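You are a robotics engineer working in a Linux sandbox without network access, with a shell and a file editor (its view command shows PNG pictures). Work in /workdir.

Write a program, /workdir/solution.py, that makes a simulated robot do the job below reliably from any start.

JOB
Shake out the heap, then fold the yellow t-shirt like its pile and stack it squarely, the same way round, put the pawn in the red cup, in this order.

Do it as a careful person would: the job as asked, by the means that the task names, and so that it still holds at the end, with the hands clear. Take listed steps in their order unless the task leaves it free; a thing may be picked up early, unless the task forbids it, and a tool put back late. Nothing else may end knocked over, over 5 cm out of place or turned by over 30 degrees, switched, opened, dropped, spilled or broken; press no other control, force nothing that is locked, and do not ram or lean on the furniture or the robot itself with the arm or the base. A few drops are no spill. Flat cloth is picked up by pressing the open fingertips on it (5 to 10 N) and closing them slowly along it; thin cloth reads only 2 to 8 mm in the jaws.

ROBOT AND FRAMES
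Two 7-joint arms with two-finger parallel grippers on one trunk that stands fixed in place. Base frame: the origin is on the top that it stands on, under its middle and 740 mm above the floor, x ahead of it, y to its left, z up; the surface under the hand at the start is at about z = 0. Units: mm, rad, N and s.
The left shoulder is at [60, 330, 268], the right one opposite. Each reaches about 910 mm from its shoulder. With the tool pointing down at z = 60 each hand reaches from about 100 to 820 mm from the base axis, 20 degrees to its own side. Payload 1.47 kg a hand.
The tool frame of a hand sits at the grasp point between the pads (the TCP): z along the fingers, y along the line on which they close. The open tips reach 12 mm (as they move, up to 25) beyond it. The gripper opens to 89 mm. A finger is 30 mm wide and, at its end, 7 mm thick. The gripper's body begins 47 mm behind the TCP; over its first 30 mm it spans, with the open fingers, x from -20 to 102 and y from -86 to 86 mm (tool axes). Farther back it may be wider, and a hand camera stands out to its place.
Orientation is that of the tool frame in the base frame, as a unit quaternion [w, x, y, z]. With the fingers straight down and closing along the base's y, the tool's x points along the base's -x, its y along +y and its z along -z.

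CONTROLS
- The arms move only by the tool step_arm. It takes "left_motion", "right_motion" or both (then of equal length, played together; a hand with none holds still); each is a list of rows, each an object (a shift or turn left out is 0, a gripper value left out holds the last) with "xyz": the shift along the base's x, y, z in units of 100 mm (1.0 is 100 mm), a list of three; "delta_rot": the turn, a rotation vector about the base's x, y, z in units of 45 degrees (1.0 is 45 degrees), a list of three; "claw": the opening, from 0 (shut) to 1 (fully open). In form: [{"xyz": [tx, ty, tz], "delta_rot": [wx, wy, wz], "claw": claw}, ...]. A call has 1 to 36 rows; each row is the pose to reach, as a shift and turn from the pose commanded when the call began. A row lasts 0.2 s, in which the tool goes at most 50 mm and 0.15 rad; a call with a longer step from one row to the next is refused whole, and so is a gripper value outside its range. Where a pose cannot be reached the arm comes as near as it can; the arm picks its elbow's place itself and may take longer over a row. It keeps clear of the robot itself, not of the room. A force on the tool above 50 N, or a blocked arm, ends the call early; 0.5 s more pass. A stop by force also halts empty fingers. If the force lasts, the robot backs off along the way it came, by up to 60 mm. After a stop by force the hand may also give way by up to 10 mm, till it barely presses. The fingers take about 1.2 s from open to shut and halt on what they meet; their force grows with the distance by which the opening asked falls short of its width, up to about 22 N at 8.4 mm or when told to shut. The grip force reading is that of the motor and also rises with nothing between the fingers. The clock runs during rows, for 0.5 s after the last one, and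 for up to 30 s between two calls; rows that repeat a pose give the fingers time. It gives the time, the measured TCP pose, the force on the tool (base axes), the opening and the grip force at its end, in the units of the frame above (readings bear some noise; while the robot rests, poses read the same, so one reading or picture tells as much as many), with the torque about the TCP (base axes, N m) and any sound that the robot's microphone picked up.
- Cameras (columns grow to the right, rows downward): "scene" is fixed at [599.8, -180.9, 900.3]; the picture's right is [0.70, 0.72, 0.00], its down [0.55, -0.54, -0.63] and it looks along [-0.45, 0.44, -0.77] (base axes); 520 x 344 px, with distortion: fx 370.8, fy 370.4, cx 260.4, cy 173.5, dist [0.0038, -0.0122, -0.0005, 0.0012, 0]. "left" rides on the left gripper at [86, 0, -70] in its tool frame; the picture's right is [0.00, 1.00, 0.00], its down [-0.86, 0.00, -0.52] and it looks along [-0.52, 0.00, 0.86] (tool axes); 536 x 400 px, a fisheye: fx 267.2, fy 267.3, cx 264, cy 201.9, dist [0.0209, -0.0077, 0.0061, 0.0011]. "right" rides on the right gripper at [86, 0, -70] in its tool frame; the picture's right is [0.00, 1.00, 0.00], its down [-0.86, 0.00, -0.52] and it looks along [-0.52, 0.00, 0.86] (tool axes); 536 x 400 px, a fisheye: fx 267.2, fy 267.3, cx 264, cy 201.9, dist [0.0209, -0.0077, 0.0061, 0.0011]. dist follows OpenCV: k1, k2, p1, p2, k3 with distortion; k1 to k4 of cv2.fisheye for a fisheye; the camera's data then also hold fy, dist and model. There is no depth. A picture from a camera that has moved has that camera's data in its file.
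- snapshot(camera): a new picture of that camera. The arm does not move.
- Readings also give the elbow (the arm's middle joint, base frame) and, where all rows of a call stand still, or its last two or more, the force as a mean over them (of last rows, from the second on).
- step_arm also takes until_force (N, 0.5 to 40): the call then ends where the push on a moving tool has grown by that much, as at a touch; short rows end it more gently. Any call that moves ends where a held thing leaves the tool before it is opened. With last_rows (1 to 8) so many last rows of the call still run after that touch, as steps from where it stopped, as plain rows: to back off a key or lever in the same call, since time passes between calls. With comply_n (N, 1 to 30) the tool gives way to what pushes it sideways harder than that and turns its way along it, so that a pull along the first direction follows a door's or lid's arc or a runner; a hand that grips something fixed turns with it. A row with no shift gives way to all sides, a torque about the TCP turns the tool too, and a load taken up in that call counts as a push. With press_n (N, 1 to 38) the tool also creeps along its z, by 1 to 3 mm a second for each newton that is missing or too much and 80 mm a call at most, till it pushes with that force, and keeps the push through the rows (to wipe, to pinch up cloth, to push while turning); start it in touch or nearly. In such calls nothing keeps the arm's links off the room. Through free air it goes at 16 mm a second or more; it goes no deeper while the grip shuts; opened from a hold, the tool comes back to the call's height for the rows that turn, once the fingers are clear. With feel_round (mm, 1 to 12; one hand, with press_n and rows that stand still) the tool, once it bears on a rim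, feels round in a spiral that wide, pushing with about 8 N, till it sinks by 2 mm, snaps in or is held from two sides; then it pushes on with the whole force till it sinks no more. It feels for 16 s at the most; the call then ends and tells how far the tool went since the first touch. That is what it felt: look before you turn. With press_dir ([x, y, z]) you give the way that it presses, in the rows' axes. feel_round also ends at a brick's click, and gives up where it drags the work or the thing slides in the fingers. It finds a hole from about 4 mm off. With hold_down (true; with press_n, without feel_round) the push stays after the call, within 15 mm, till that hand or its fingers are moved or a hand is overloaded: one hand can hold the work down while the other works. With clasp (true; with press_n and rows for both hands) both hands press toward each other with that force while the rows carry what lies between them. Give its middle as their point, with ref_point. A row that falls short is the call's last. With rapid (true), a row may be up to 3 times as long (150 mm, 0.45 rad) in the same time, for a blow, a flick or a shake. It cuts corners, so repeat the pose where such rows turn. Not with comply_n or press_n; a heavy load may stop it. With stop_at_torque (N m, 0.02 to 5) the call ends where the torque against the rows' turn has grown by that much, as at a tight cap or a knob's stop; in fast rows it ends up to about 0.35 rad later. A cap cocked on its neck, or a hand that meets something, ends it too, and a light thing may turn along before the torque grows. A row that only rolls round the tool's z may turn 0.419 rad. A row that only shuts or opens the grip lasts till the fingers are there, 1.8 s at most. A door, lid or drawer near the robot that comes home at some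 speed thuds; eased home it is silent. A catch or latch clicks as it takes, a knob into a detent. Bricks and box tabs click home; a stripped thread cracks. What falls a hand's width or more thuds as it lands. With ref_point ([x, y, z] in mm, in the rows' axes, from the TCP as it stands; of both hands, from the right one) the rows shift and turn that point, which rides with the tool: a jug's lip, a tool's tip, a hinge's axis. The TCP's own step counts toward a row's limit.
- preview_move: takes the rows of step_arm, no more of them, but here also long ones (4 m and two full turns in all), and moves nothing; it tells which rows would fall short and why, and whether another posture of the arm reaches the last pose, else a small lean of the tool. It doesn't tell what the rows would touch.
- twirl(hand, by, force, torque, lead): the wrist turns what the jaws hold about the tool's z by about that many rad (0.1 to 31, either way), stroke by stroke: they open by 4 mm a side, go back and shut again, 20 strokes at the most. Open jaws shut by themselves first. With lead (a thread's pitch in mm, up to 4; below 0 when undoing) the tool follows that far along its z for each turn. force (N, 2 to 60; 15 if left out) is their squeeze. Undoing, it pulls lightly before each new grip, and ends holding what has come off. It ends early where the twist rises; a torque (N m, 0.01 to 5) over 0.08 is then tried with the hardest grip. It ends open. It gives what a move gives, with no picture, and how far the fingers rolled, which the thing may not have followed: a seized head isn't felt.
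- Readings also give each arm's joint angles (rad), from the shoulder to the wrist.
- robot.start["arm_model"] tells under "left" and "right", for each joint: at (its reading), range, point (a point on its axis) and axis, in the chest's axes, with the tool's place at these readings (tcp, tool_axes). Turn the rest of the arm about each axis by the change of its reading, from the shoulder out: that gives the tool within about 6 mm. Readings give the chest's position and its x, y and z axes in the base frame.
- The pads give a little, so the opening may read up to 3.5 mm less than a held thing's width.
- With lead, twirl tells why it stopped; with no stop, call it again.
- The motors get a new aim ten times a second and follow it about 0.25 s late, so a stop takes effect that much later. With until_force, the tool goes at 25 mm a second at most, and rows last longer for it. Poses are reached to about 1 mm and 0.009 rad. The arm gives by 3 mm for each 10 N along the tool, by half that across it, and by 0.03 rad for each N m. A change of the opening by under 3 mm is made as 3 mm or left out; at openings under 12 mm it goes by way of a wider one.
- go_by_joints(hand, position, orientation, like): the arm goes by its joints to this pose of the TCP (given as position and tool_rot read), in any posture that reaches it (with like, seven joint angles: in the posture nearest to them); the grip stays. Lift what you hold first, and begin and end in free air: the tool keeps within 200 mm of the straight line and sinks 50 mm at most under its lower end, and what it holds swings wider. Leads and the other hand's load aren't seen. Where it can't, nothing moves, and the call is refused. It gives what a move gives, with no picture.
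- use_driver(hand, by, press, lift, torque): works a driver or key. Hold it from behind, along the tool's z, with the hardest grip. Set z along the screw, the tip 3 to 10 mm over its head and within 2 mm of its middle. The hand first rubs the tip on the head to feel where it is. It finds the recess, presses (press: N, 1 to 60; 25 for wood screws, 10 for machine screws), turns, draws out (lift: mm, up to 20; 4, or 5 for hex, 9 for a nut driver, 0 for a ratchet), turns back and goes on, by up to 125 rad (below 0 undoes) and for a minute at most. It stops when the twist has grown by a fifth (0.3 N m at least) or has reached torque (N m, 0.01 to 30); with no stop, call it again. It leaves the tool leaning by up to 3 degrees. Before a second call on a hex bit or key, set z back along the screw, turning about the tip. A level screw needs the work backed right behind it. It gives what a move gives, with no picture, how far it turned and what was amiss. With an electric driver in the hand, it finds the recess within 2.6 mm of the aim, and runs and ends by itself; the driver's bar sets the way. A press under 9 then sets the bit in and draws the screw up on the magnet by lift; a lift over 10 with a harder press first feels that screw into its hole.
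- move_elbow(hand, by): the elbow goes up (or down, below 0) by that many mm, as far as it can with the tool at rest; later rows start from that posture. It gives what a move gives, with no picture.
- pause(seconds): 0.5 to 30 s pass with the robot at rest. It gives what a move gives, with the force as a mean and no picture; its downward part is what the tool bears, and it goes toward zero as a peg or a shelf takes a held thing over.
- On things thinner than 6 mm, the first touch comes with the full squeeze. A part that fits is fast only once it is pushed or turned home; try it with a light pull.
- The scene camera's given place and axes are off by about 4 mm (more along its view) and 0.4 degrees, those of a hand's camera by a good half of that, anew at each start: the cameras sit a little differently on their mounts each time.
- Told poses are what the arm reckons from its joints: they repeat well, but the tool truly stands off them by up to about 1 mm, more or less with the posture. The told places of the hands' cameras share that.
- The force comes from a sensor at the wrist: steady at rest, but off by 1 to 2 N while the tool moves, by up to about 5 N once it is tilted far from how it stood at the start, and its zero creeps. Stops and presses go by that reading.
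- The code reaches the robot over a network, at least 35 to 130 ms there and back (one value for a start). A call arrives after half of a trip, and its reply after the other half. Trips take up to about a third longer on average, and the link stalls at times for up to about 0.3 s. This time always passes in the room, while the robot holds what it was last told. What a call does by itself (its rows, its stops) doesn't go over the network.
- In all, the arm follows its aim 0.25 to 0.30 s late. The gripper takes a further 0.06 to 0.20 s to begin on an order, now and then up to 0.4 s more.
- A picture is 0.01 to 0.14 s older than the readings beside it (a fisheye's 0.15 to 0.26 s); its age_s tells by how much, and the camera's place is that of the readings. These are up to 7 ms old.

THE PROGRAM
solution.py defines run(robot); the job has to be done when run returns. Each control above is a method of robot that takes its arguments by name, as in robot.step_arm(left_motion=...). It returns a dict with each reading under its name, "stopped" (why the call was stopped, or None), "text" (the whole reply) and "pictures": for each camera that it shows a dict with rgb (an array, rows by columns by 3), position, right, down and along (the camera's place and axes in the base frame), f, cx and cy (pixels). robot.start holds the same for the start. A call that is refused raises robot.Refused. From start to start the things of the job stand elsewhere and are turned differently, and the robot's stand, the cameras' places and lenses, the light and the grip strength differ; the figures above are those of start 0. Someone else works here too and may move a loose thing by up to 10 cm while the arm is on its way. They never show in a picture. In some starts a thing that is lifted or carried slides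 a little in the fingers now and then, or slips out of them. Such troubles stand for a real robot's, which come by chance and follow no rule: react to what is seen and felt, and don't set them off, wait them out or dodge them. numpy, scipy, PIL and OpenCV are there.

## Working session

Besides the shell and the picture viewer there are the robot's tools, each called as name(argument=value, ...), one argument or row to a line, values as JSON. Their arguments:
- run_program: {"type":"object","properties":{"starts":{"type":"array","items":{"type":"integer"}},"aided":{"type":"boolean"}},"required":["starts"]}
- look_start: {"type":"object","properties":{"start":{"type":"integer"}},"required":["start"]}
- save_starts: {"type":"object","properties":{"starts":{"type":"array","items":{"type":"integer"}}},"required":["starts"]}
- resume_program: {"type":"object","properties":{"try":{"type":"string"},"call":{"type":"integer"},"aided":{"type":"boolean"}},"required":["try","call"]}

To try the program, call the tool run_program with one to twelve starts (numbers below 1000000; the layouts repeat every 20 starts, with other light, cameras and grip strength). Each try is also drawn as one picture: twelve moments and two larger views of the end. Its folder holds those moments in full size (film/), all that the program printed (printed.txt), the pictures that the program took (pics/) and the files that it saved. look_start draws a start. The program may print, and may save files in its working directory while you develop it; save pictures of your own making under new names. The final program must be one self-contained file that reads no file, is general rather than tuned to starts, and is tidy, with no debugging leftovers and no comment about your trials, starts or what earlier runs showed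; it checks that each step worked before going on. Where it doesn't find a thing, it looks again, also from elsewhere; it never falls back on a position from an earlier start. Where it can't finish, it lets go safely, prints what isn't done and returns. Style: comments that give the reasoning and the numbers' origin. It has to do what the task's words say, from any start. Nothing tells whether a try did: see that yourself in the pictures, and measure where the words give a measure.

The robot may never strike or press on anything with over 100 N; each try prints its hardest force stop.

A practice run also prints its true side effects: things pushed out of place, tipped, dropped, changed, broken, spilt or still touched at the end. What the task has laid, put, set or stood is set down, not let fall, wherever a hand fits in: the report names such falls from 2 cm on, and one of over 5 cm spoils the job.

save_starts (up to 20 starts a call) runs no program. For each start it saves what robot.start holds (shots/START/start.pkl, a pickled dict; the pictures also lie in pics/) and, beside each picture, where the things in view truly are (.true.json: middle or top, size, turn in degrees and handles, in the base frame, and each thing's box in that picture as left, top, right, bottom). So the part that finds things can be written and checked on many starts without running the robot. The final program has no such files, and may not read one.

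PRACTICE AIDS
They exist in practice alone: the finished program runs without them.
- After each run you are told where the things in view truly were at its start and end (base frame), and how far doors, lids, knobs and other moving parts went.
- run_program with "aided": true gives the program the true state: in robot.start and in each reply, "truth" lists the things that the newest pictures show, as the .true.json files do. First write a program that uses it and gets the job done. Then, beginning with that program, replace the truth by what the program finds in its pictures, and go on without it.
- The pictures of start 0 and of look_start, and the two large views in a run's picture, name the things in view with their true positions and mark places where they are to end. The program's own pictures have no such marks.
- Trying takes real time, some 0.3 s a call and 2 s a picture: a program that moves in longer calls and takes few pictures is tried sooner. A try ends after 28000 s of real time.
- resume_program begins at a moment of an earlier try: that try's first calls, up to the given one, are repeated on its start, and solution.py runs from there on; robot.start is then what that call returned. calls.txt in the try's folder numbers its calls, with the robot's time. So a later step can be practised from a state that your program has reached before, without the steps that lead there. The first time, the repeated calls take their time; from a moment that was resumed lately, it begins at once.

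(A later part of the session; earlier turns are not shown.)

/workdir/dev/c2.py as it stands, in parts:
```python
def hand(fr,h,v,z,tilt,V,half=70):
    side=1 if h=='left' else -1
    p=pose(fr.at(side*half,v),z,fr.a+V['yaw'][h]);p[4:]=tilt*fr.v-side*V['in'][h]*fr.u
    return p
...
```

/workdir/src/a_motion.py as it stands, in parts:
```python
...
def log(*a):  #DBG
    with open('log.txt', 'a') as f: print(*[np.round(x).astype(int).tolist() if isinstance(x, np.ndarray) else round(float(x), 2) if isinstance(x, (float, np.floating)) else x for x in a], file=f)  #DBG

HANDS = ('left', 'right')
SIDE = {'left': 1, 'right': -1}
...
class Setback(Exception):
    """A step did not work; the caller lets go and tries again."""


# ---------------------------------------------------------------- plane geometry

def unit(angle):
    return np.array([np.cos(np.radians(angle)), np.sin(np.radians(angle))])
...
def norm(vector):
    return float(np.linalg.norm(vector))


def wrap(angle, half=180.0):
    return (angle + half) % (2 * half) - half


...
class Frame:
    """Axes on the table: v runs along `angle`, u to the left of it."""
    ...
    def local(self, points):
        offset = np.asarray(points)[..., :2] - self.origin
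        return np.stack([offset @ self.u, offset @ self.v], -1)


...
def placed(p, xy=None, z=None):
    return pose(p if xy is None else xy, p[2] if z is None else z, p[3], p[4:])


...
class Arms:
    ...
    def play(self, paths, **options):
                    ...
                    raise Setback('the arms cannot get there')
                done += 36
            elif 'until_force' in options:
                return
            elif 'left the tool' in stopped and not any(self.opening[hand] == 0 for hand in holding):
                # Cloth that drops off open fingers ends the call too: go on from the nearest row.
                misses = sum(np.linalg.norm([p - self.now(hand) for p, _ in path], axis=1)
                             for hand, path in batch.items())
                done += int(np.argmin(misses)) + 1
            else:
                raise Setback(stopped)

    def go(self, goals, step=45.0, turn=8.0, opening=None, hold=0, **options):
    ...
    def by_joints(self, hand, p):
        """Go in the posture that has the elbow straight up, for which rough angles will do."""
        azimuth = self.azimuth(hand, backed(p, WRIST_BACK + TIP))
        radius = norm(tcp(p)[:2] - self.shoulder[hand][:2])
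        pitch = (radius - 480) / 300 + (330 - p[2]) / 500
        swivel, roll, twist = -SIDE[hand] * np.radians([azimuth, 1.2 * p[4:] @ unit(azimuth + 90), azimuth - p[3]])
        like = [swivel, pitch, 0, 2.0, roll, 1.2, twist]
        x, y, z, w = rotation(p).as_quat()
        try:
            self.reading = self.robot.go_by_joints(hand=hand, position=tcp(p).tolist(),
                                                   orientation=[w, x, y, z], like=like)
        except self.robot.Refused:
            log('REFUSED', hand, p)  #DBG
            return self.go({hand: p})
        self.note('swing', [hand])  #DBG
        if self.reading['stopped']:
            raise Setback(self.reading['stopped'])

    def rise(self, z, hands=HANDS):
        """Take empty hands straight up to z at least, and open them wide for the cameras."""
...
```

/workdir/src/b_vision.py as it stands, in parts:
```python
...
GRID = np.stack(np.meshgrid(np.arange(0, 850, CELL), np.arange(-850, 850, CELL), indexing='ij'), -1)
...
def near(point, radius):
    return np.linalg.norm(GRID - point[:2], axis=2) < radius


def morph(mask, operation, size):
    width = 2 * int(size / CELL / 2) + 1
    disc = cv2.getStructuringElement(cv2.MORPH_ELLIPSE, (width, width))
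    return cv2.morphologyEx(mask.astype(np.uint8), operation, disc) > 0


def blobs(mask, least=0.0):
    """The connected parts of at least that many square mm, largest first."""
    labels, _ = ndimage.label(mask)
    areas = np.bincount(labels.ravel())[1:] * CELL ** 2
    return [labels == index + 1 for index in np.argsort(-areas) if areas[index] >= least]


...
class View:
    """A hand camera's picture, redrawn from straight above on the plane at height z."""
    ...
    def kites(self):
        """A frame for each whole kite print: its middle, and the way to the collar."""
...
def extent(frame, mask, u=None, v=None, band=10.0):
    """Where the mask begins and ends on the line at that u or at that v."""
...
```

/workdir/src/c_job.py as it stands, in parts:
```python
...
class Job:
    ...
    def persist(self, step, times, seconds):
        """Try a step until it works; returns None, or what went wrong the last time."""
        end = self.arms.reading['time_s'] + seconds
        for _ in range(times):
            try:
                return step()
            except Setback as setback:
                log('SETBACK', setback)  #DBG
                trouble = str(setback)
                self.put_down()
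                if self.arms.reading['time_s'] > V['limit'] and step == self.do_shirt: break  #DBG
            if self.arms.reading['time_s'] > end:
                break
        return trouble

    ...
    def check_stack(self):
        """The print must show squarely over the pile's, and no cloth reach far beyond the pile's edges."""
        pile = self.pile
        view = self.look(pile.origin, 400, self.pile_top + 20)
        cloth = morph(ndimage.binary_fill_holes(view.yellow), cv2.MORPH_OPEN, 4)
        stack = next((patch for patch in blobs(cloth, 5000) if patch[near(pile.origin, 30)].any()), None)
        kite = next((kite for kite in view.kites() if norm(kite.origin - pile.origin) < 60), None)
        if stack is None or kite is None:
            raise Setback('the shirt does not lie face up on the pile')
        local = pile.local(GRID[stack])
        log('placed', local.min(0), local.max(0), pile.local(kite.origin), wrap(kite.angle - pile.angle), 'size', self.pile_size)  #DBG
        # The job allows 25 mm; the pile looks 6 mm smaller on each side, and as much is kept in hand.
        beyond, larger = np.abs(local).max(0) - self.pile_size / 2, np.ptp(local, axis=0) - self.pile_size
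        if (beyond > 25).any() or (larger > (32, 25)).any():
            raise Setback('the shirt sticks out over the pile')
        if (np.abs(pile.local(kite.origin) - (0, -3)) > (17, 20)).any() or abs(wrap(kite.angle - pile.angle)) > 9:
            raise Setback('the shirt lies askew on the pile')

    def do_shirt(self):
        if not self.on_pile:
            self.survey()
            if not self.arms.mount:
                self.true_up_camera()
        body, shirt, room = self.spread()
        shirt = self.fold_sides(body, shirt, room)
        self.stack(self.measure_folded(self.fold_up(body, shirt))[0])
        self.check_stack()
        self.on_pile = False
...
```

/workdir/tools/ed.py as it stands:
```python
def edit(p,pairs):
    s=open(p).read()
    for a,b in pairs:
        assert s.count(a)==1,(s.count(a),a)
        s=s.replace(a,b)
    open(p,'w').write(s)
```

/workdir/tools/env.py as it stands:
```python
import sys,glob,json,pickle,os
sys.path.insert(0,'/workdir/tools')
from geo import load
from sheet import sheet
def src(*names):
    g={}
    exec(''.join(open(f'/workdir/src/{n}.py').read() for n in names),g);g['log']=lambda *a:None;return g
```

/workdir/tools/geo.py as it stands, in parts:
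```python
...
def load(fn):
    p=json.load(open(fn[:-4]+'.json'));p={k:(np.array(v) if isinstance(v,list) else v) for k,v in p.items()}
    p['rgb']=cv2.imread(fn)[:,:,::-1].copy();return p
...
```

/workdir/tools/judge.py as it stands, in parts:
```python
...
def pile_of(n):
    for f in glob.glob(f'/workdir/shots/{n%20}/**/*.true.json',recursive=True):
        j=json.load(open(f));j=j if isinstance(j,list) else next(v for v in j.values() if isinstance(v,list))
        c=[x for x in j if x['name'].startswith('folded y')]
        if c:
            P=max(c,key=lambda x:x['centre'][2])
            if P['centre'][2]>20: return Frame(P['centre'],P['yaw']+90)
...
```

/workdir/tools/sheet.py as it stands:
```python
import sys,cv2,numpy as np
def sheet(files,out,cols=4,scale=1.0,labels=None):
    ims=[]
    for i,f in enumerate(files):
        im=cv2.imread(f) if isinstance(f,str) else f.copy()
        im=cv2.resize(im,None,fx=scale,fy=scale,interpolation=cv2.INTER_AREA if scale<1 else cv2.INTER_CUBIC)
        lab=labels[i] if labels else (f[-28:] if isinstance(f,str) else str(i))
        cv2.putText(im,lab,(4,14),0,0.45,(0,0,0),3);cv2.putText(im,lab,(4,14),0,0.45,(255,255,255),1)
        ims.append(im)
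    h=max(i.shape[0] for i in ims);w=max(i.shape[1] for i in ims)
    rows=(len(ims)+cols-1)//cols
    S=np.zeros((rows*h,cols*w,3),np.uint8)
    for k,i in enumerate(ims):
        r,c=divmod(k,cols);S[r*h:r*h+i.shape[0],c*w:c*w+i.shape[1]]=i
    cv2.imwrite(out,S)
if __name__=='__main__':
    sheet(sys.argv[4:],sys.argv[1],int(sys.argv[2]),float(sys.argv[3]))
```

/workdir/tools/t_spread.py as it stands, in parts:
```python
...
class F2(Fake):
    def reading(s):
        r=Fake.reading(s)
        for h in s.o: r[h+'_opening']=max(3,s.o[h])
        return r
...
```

```bash
cd /workdir; python3 - <<'E'
import sys;sys.path.insert(0,'tools')
from ed import edit
edit('src/a_motion.py',[
('''    """A step did not work; the caller lets go and tries again."""
''','''    """A step did not work; the caller lets go and tries again."""


class Knock(Setback):
    """An arm was stopped by something in its way."""
'''),
("""                done += int(np.argmin(misses)) + 1
            else:
                raise Setback(stopped)
""","""                done += int(np.argmin(misses)) + 1
            else:
                raise (Setback if 'left the tool' in stopped else Knock)(stopped)
"""),
("""            raise Setback(self.reading['stopped'])
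""","""            raise Knock(self.reading['stopped'])
"""),
])
edit('src/c_job.py',[
("""        end = self.arms.reading['time_s'] + seconds
""","""        end, knocks = self.arms.reading['time_s'] + seconds, 0
"""),
("""                trouble = str(setback)
""","""                trouble = str(setback)
                knocks += isinstance(setback, Knock)
"""),
("""            if self.arms.reading['time_s'] > end:
                break
""","""            if self.arms.reading['time_s'] > end or knocks == 2:    # a third go would knock again
                break
"""),
])
E
grep -ho "STOP .*" runs/*/log.txt | sed 's/[0-9]\+/N/g' | cut -c1-110 | sort | uniq -c | sort -rn | head -20
cat > tools/t_flap2.py <<'E'
import sys,glob,json,cv2,numpy as np;sys.path.insert(0,'/workdir/tools')
from geo import load
from env import src
g=src('a_motion','b_vision');globals().update({k:v for k,v in g.items() if not k.startswith('__')})
exec(open('/workdir/tools/judge.py').read().split('ims=[]')[0].split('\n',6)[6])
for d in sys.argv[1:]:
    F=pile_of(int(d.split('start')[1]));fs=sorted(glob.glob(d+'/v*placed.png'))[-1:] or (sorted(glob.glob(d+'/pics/*.png'))[::-1] if not glob.glob(d+'/log.txt') else [])
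    for f in fs:
        p=load(f)
        if p['model']=='fisheye' and abs(p['position'][2]-400)<6 and norm(p['position'][:2]-F.origin)<170: break
    else: continue
    v=View(p,58);cl=morph(ndimage.binary_fill_holes(v.yellow),cv2.MORPH_OPEN,4)
    st=next(q for q in blobs(cl,5000) if q[near(F.origin,30)].any());L=F.local(GRID[st])
    k=[k for k in v.kites() if norm(k.origin-F.origin)<70]
    run=np.arange(-65,66,10)
    us=np.median([extent(F,st,v=x,band=5) for x in run],0);vs=np.median([extent(F,st,u=x,band=5) for x in run],0)
    out=np.r_[us[0]-L[:,0].min(),L[:,0].max()-us[1],vs[0]-L[:,1].min(),L[:,1].max()-vs[1]]
    print(d[5:].ljust(13),'out',out.round().astype(int),'kite-own',round(F.local(k[0].origin)[0]-us.mean()) if k else None,'size',round(us[1]-us[0]),round(vs[1]-vs[0]))
E
python3 tools/t_flap2.py runs/035_* runs/036_* runs/037_*
```

```text
    107 STOP stopped in row N (right hand): the force on the tool changed by as much as was asked; the commanded pose 
     35 STOP stopped in row N (left hand): the force on the tool changed by as much as was asked; the commanded pose n
     32 STOP stopped in row N (left hand): the arm was blocked (forearm on something outside); the commanded pose is n
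     27 STOP stopped in row N (right hand): the held thing left the tool; the commanded pose is now the measured one
     13 STOP stopped in row N (right hand): the force on the tool passed its limit at N N (the readings are from after
     13 STOP stopped (left hand): the arm was blocked (forearm on something outside); the commanded pose is now the me
      7 STOP stopped (left hand): the force on the tool passed its limit at N N (the readings are from after the stop)
      4 STOP stopped in row N (left hand): the force on the tool passed its limit at N N (the readings are from after 
      3 STOP stopped in row N (left hand): the arm was blocked; the commanded pose is now the measured one
      2 STOP stopped in row N (right hand): the held thing left the tool; the commanded pose is now the measured one s
      2 STOP stopped in row N (right hand): the arm was blocked (hand on something outside); the commanded pose is now
      2 STOP stopped in row N (left hand): the held thing left the tool; the commanded pose is now the measured one
      2 STOP stopped in row N (left hand): the arm was blocked; the commanded pose is now the measured one NOTE hardes
      2 STOP stopped in row N (left hand): the arm was blocked (upper arm on the robot's body); the commanded pose is 
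      1 STOP stopped in row N (left hand): the held thing left the tool; the commanded pose is now the measured one NO
      1 STOP stopped in row N (left hand): the arm was blocked (hand on the other arm); the commanded pose is now the 
      1 STOP stopped (right hand): the force on the tool passed its limit at N N (the readings are from after the stop
      1 STOP stopped (left hand): the arm was blocked; the commanded pose is now the measured one NOTE hardest press o
035_start242  out [3 4 1 1] kite-own -1 size 177 181
035_start245  out [5 9 1 6] kite-own 0 size 175 183
035_start246  out [4 4 2 7] kite-own -4 size 185 192
035_start248  out [5 3 2 4] kite-own -5 size 178 181
035_start251  out [4 4 2 2] kite-own 4 size 180 181
035_start253  out [3 4 1 2] kite-own 8 size 172 183
035_start254  out [5 4 1 5] kite-own 0 size 173 181
035_start256  out [2 3 6 5] kite-own 7 size 190 176
035_start257  out [5 1 1 8] kite-own 5 size 179 184
035_start259  out [5 6 2 2] kite-own 14 size 169 183
036_start100  out [2 5 4 8] kite-own 1 size 169 179
036_start101  out [8 6 4 5] kite-own 1 size 170 179
036_start103  out [ 7  5  3 12] kite-own 8 size 161 180
036_start104  out [2 2 1 4] kite-own 3 size 168 180
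036_start106  out [ 5  1  2 10] kite-own 0 size 170 185
036_start107  out [1 1 1 3] kite-own 11 size 182 185
036_start109  out [5 2 4 3] kite-own -2 size 170 185
036_start110  out [3 1 2 5] kite-own 2 size 171 183
036_start112  out [4 6 1 8] kite-own 3 size 174 181
036_start113  out [4 3 3 3] kite-own -5 size 163 187
036_start115  out [5 3 2 4] kite-own 1 size 167 181
036_start118  out [5 2 1 4] kite-own -7 size 170 177
037_start102  out [2 5 2 3] kite-own 3 size 165 181
037_start105  out [4 1 1 3] kite-own 2 size 170 184
037_start108  out [1 3 2 8] kite-own 1 size 167 180
037_start111  out [5 3 1 6] kite-own 1 size 168 179
037_start114  out [5 1 1 5] kite-own 1 size 164 182
037_start116  out [7 2 3 7] kite-own 2 size 162 180
037_start117  out [2 2 1 1] kite-own 6 size 168 184
037_start119  out [2 5 2 4] kite-own -2 size 175 180
037_start120  out [4 4 2 6] kite-own 2 size 170 179
037_start123  out [2 4 1 3] kite-own -1 size 179 178
037_start133  out [1 2 3 4] kite-own 8 size 164 179
037_start141  out [ 2  6  1 12] kite-own 15 size 169 181
```

```bash
cd /workdir; python3 tools/judge.py view/j.png runs/037_*
```

```text
037_start102 159_right u -79.0 86.0 v -95.0 84.0 size [165. 179.] kite [  6. -14.] -4
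037_start105 181_right u -84.0 84.0 v -96.0 85.0 size [168. 181.] kite [ 2. -5.] -1
037_start108 182_right u -87.0 78.0 v -100.0 80.0 size [165. 180.] kite [ -3. -10.] -3
037_start111 160_right u -86.0 84.0 v -96.0 82.0 size [170. 179.] kite [ 1. -5.] -1
037_start114 345_right u -89.0 74.0 v -102.0 80.0 size [164. 182.] kite [-5. -8.] 1
037_start116 /164_left u -83.0 79.0 v -95.0 84.0 size [162. 180.] kite [ 0. -3.] -1
037_start117 179_right u -87.0 79.0 v -90.0 91.0 size [167. 181.] kite [  2. -10.] 5
037_start119 162_right u -88.0 86.0 v -98.0 80.0 size [174. 178.] kite [-4. -8.] -5
037_start120 /535_left u -78.0 92.0 v -84.0 94.0 size [170. 178.] kite [9. 6.] -3
037_start123 312_right u -93.0 85.0 v -93.0 83.0 size [177. 177.] kite [ -5. -11.] 1
037_start133 185_right u -84.0 79.0 v -96.0 82.0 size [163. 178.] kite [  5. -11.] 1
037_start141 188_right u -83.0 86.0 v -83.0 100.0 size [169. 183.] kite [15. -0.] 4
```

View /workdir/view/j.png

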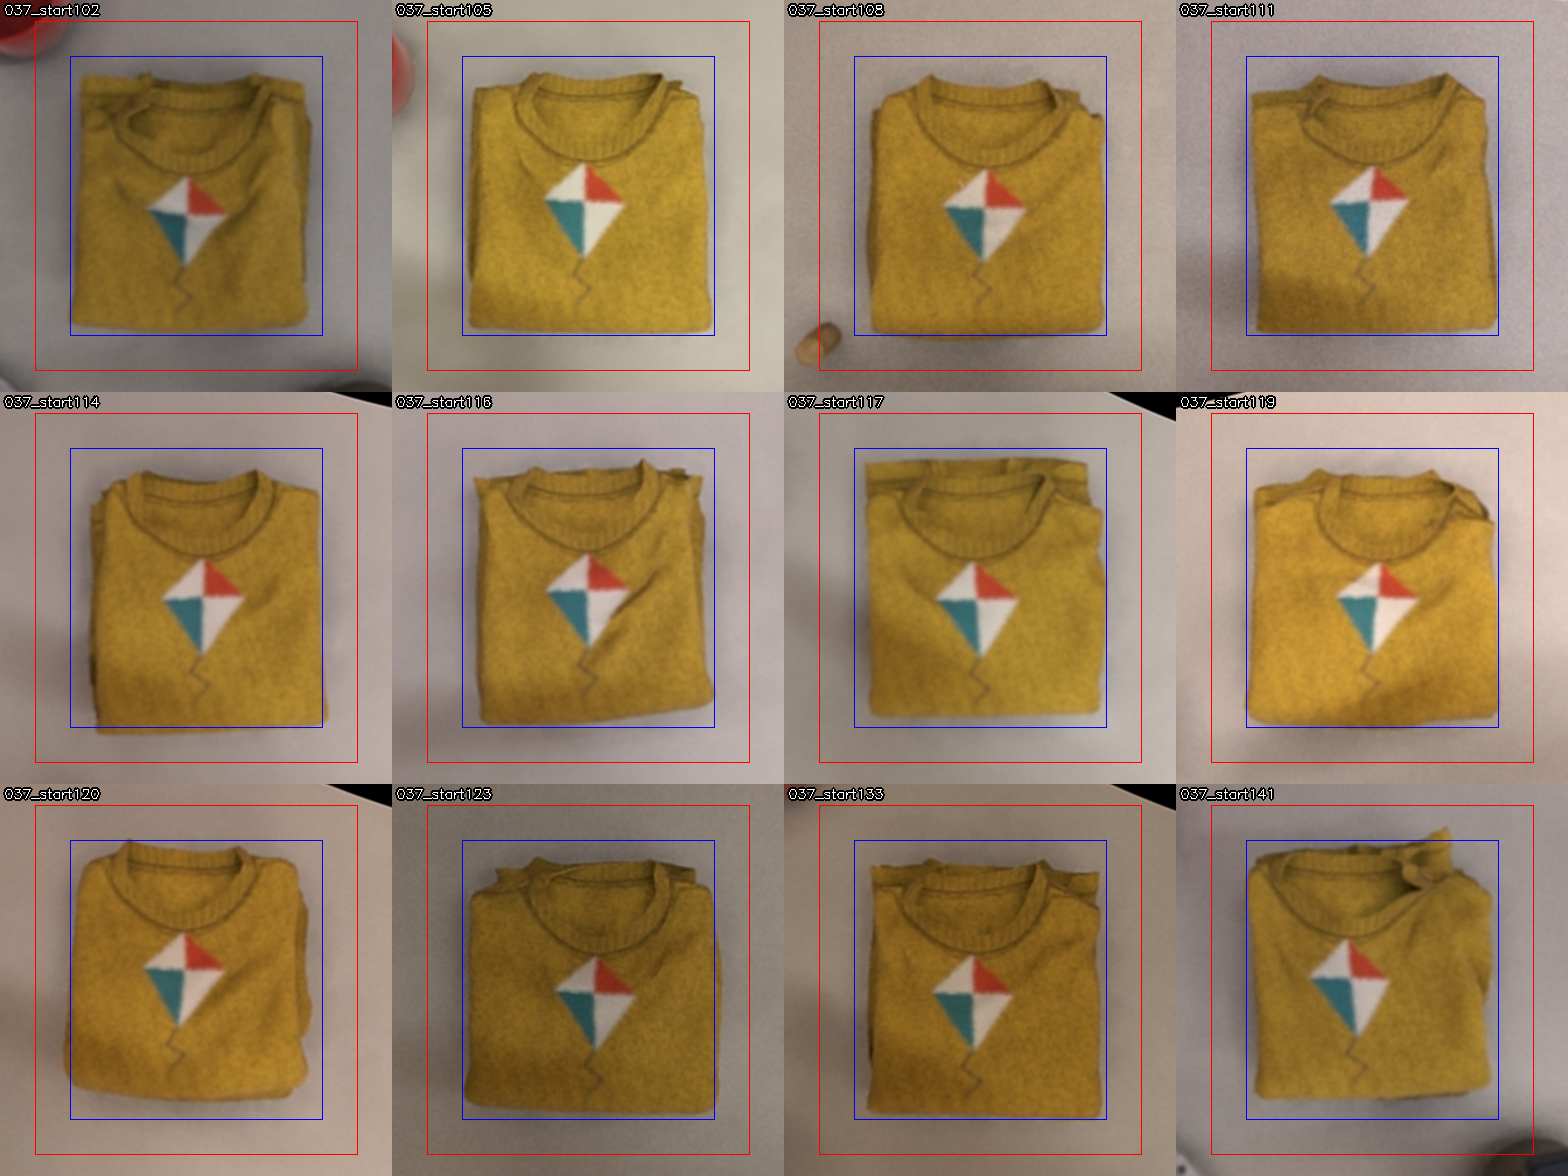

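```bash
cd /workdir; python3 - <<'E'
import sys;sys.path.insert(0,'tools')
from ed import edit
edit('src/c_job.py',[
('''        """The print must show squarely over the pile's, and no cloth reach far beyond the pile's edges."""
''','''        """The print must show squarely in the middle, over the pile's, and no cloth may stick out."""
'''),
("""        if (beyond > 25).any() or (larger > (32, 25)).any():
            raise Setback('the shirt sticks out over the pile')
        if (np.abs(pile.local(kite.origin) - (0, -3)) > (17, 20)).any() or abs(wrap(kite.angle - pile.angle)) > 9:
            raise Setback('the shirt lies askew on the pile')
""","""        if (beyond > 25).any() or (larger > (32, 25)).any():
            raise Setback('the shirt sticks out over the pile')
        kite_at = pile.local(kite.origin)
        if (np.abs(kite_at - (0, -3)) > (17, 20)).any() or abs(wrap(kite.angle - pile.angle)) > 9:
            raise Setback('the shirt lies askew on the pile')
        # A corner may stand out of the stack's own edges by 15 mm, of which one cell is kept in hand.
        low, high = np.median([[extent(pile, stack, v=at, band=5), extent(pile, stack, u=at, band=5)]
                               for at in range(-60, 61, 10)], axis=0).T
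        log('corners', low - local.min(0), local.max(0) - high, kite_at - (low + high) / 2)  #DBG
        if max(*(low - local.min(0)), *(local.max(0) - high)) > 13:
            raise Setback('a corner of the shirt sticks out')
        if abs(kite_at[0] - (low[0] + high[0]) / 2) > 12:
            raise Setback('the collar is not in the middle')
"""),
])
E
cat > tools/t_check.py <<'E'
# runs Job.check_stack on the last picture from above the pile of each run
import sys,glob,json,cv2,pickle,numpy as np;sys.path.insert(0,'/workdir/tools')
from geo import load
from env import src
G=src('a_motion','b_vision','c_job')
exec(open('/workdir/tools/judge.py').read().split('ims=[]')[0].split('\n',6)[6].replace('Frame(','G["Frame"]('))
class R: pass
for d in sys.argv[1:]:
    n=int(d.split('start')[1]);F=pile_of(n)
    for f in sorted(glob.glob(d+'/pics/*.png'))[::-1]:
        p=load(f)
        if p['model']=='fisheye' and abs(p['position'][2]-400)<6 and np.linalg.norm(p['position'][:2]-F.origin)<170: break
    else: continue
    r=R();r.start=pickle.load(open(f'/workdir/shots/{n%20}/start.pkl','rb'));j=G['Job'](r);j.pile=F;j.pile_size=np.array([167.,188]);j.pile_top=41
    j.look=lambda xy,h,z:G['View'](p,z)
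    try: j.check_stack();print(d[5:],'ok',end='; ')
    except G['Setback'] as e: print(d[5:],e,end='; ')
E
python3 tools/t_check.py runs/036_* runs/037_*
cat > src/v4.py <<'E'
V=dict(limit=0,slimit=200,pawn=1)
VARIANTS={}
E
cat > src/resume116.py <<'E'

def run(robot):
    import pickle
    s0=pickle.load(open('/workdir/shots/16/start.pkl','rb')) if False else None
    robot.start.setdefault('chest position',[0.1,0,268.0])
    robot.start.setdefault('arm_model',{h:{'point':[[60,330*SIDE[h],0]]} for h in HANDS})
    job=Job(robot);job.arms.wall=728;job.arms.free_y=684;job.lane=-25.0
    job.pile=Frame((396,312),-7);job.pile_size=np.array([166.,189]);job.pile_top=41
    print(job.persist(job.do_pawn,10,300))
    job.arms.rise(200)
E
python3 -c "
import pickle;s=pickle.load(open('shots/16/start.pkl','rb'));print(s['arm_model']['left']['point'][0],s['chest position'])"
python3 tools/mk.py src/a_motion.py src/b_vision.py src/v3.py src/c_job.py src/resume116.py
```

```text
036_start100 ok; 036_start101 ok; 036_start103 ok; 036_start104 ok; 036_start106 ok; 036_start107 ok; 036_start109 ok; 036_start110 ok; 036_start112 ok; 036_start113 ok; 036_start115 ok; 036_start118 ok; 037_start102 ok; 037_start105 ok; 037_start108 ok; 037_start111 ok; 037_start114 ok; 037_start116 ok; 037_start117 ok; 037_start119 ok; 037_start120 ok; 037_start123 ok; 037_start133 ok; 037_start141 the collar is not in the middle; [60.0, 330.0, 0.0] [0.2, 0.0, 267.9]
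```

resume_program(
  try="037_start116",
  call=144,
)

```text
start 116: the program ran to its end; ended at 321 s after 20 calls; force stops 0; side effects: none; picture: runs/038_start116/film.png
truly, at the start (base frame, mm): yellow t-shirt middle [371.0, 7.0, 35.0], its own corners (two of the hem, then the upper outer ends) [[272.0, -11.0, 2.0], [359.0, -30.0, 2.0], [449.0, -56.0, 6.0], [333.0, 99.0, 1.0]], the middle of its top edge [467.0, 44.0, 8.0], 23% lying open; pawn middle [173.0, 604.0, 23.0], turned -95.0 degrees; red cup middle [342.0, 578.0, 29.0], turned -69.0 degrees; folded yellow t-shirt middle [396.0, 312.0, 30.0], turned -97.0 degrees; folded yellow t-shirt middle [389.0, 305.0, 10.0], turned -100.0 degrees
truly, at the end (base frame, mm): yellow t-shirt middle [387.0, 310.0, 55.0], its own corners (two of the hem, then the upper outer ends) [[480.0, 333.0, 50.0], [472.0, 267.0, 51.0], [431.0, 248.0, 49.0], [369.0, 348.0, 56.0]], the middle of its top edge [477.0, 303.0, 55.0], 26% lying open; pawn middle [339.0, 574.0, 27.0], turned 42.0 degrees; red cup middle [342.0, 578.0, 29.0], turned -69.0 degrees; folded yellow t-shirt middle [396.0, 312.0, 30.0], turned -97.0 degrees; folded green shorts middle [296.0, -337.0, 23.0], turned -89.0 degrees; reel holder middle [310.0, -500.0, 22.0], turned 0.0 degrees; folded green shorts middle [283.0, -347.0, 7.0], turned -91.0 degrees; black cord reel middle [402.0, -580.0, 21.0], turned -90.0 degrees; folded yellow t-shirt middle [389.0, 305.0, 10.0], turned -100.0 degrees; red cord reel middle [341.0, -580.0, 21.0], turned -90.0 degrees; orange cord reel middle [279.0, -580.0, 21.0], turned -90.0 degrees; green shorts middle [574.0, -591.0, 22.0], its own corners (two of the hem, then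 the upper outer ends) [[551.0, -647.0, 2.0], [557.0, -539.0, 1.0], [580.0, -544.0, 15.0], [602.0, -552.0, 1.0]], the middle of its top edge [559.0, -505.0, 24.0], 28% lying open; white cord reel middle [217.0, -580.0, 21.0], turned -90.0 degrees
None
```

```bash
cd /workdir; cut -c1-260 runs/038_start116/log.txt
```

```text
[1] t=284.9 r=944 swing L[270, 300, 337, 0, 14, 0] F[0, 0, 0] o=88.8 q=[0.6, -1.2, -0.1, 2.5, -0.2, 1.6, 0.5] ey=469 
[2] snap left things 
[3] t=288.2 r=950 swing L[231, 549, 338, 0, 14, 0] F[0, -1, 0] o=88.8 q=[-1.1, -0.8, 0.0, 2.3, 0.2, 1.5, -1.1]  
[4] snap left things 
things (array([203.18556701, 699.7628866 ]), None) [342, 579]
plan 40.28 left [203, 700, 19, -90, 0, 24] [342, 579, 19, 45, -17, -17]
plan 56.09 left [203, 700, 20, -90, 0, 30] [342, 579, 20, 30, -26, -15]
plan 750.1 right [203, 700, 20, -90, 0, 30] [342, 579, 20, -90, 0, 30]
[5] t=291.4 r=955 swing L[401, 325, 200, 0, 0, 0] F[0, 0, 0] o=88.8 q=[0.0, -0.4, 0.0, 2.5, -0.0, 1.1, 0.0]  
[6] preview every row is in reach
[7] t=295.5 r=959 take_pawn L[202, 680, 65, -90, 0, 24] F[0, 0, 0] o=63.6 q=[-0.3, -0.3, -1.0, 2.8, -1.3, 0.4, -1.7]  
[8] t=298.3 r=962 take_pawn L[203, 699, 19, -89, 0, 24] F[0, 0, 0] o=63.6 q=[-0.2, 0.2, -1.1, 2.7, -1.5, -0.0, -1.4] ey=391 
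[9] t=299.3 r=963 take_pawn L[203, 700, 19, -90, 0, 24] F[0, 0, 0] o=24.1 q=[-0.2, 0.2, -1.1, 2.7, -1.4, -0.0, -1.4] ey=391 
[10] t=303.7 r=969 take_pawn L[400, 326, 200, -45, 0, 12] F[0, 0, 0] o=24.1 q=[0.1, -0.4, 0.0, 2.5, -0.2, 1.1, -0.5]  
[11] t=307.7 r=974 peer_at_cup L[342, 578, 157, 45, -17, -17] F[0, -1, 0] o=24.1 q=[-0.3, 0.1, -0.4, 2.0, 0.1, 1.4, 0.0] ey=377 
[12] snap left peer_at_cup 
peer [342, 579] [343, 578] []
[13] t=309.8 r=978 set_pawn L[338, 573, 93, 45, -17, -17] F[0, 0, 0] o=24.1 q=[-0.3, 0.2, -0.4, 2.1, 0.1, 1.2, -0.0] ey=384 
[14] t=313.7 r=981 set_pawn L[338, 573, 23, 45, -17, -17] F[0, -1, 1] o=24.1 q=[-0.3, 0.4, -0.4, 2.2, 0.2, 1.1, -0.1] ey=399 STOP stopped in row 16 (left hand): the force on the tool changed by as much as was asked; the commanded pose now l
down 3.68
[15] t=315.3 r=983 set_pawn L[338, 573, 23, 45, -17, -17] F[0, -1, 0] o=34.5 q=[-0.3, 0.4, -0.4, 2.2, 0.2, 1.1, -0.1] ey=399 
[16] t=316.9 r=984 set_pawn L[338, 574, 110, 45, -17, -17] F[0, -1, 0] o=34.5 q=[-0.3, 0.2, -0.4, 2.1, 0.1, 1.3, -0.0] ey=382 
[17] t=318.7 r=985 rise L[339, 573, 110, 45, -17, -17] F[0, 0, 0] o=88.8 q=[-0.3, 0.2, -0.4, 2.1, 0.1, 1.3, -0.0] ey=382 
[18] t=319.7 r=986 peer_at_cup L[343, 578, 157, 45, -17, -17] F[0, 0, 0] o=88.8 q=[-0.3, 0.1, -0.4, 2.0, 0.1, 1.4, -0.0] ey=378 
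[19] snap left peer_at_cup 
peer [343, 578] [343, 578] []
[20] t=321.1 r=988 rise L[343, 579, 200, 45, -17, -17] F[0, 0, 1] o=88.8 q=[-0.3, 0.1, -0.4, 1.9, 0.0, 1.5, 0.0] ey=374 
```

View /workdir/runs/038_start116/film.png

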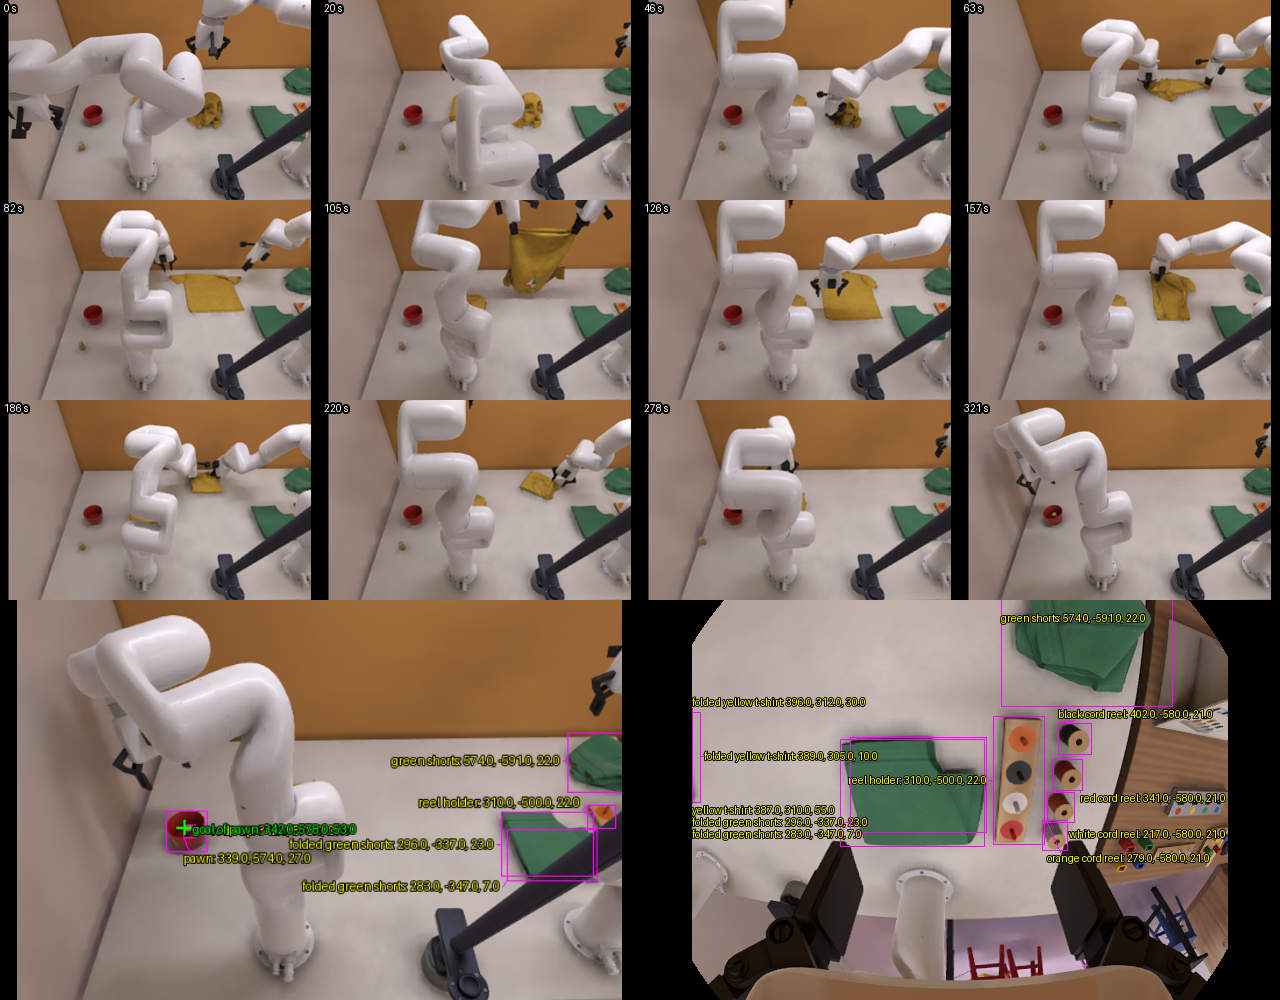

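```bash
cd /workdir; cat > src/pawn_only.py <<'E'

def run(robot):
    job=Job(robot)
    print(job.persist(job.survey,2,100))
    print(job.persist(job.do_pawn,10,300))
    job.arms.rise(200)
E
python3 tools/mk.py src/a_motion.py src/b_vision.py src/v3.py src/c_job.py src/pawn_only.py
```

```text
(no output)
```

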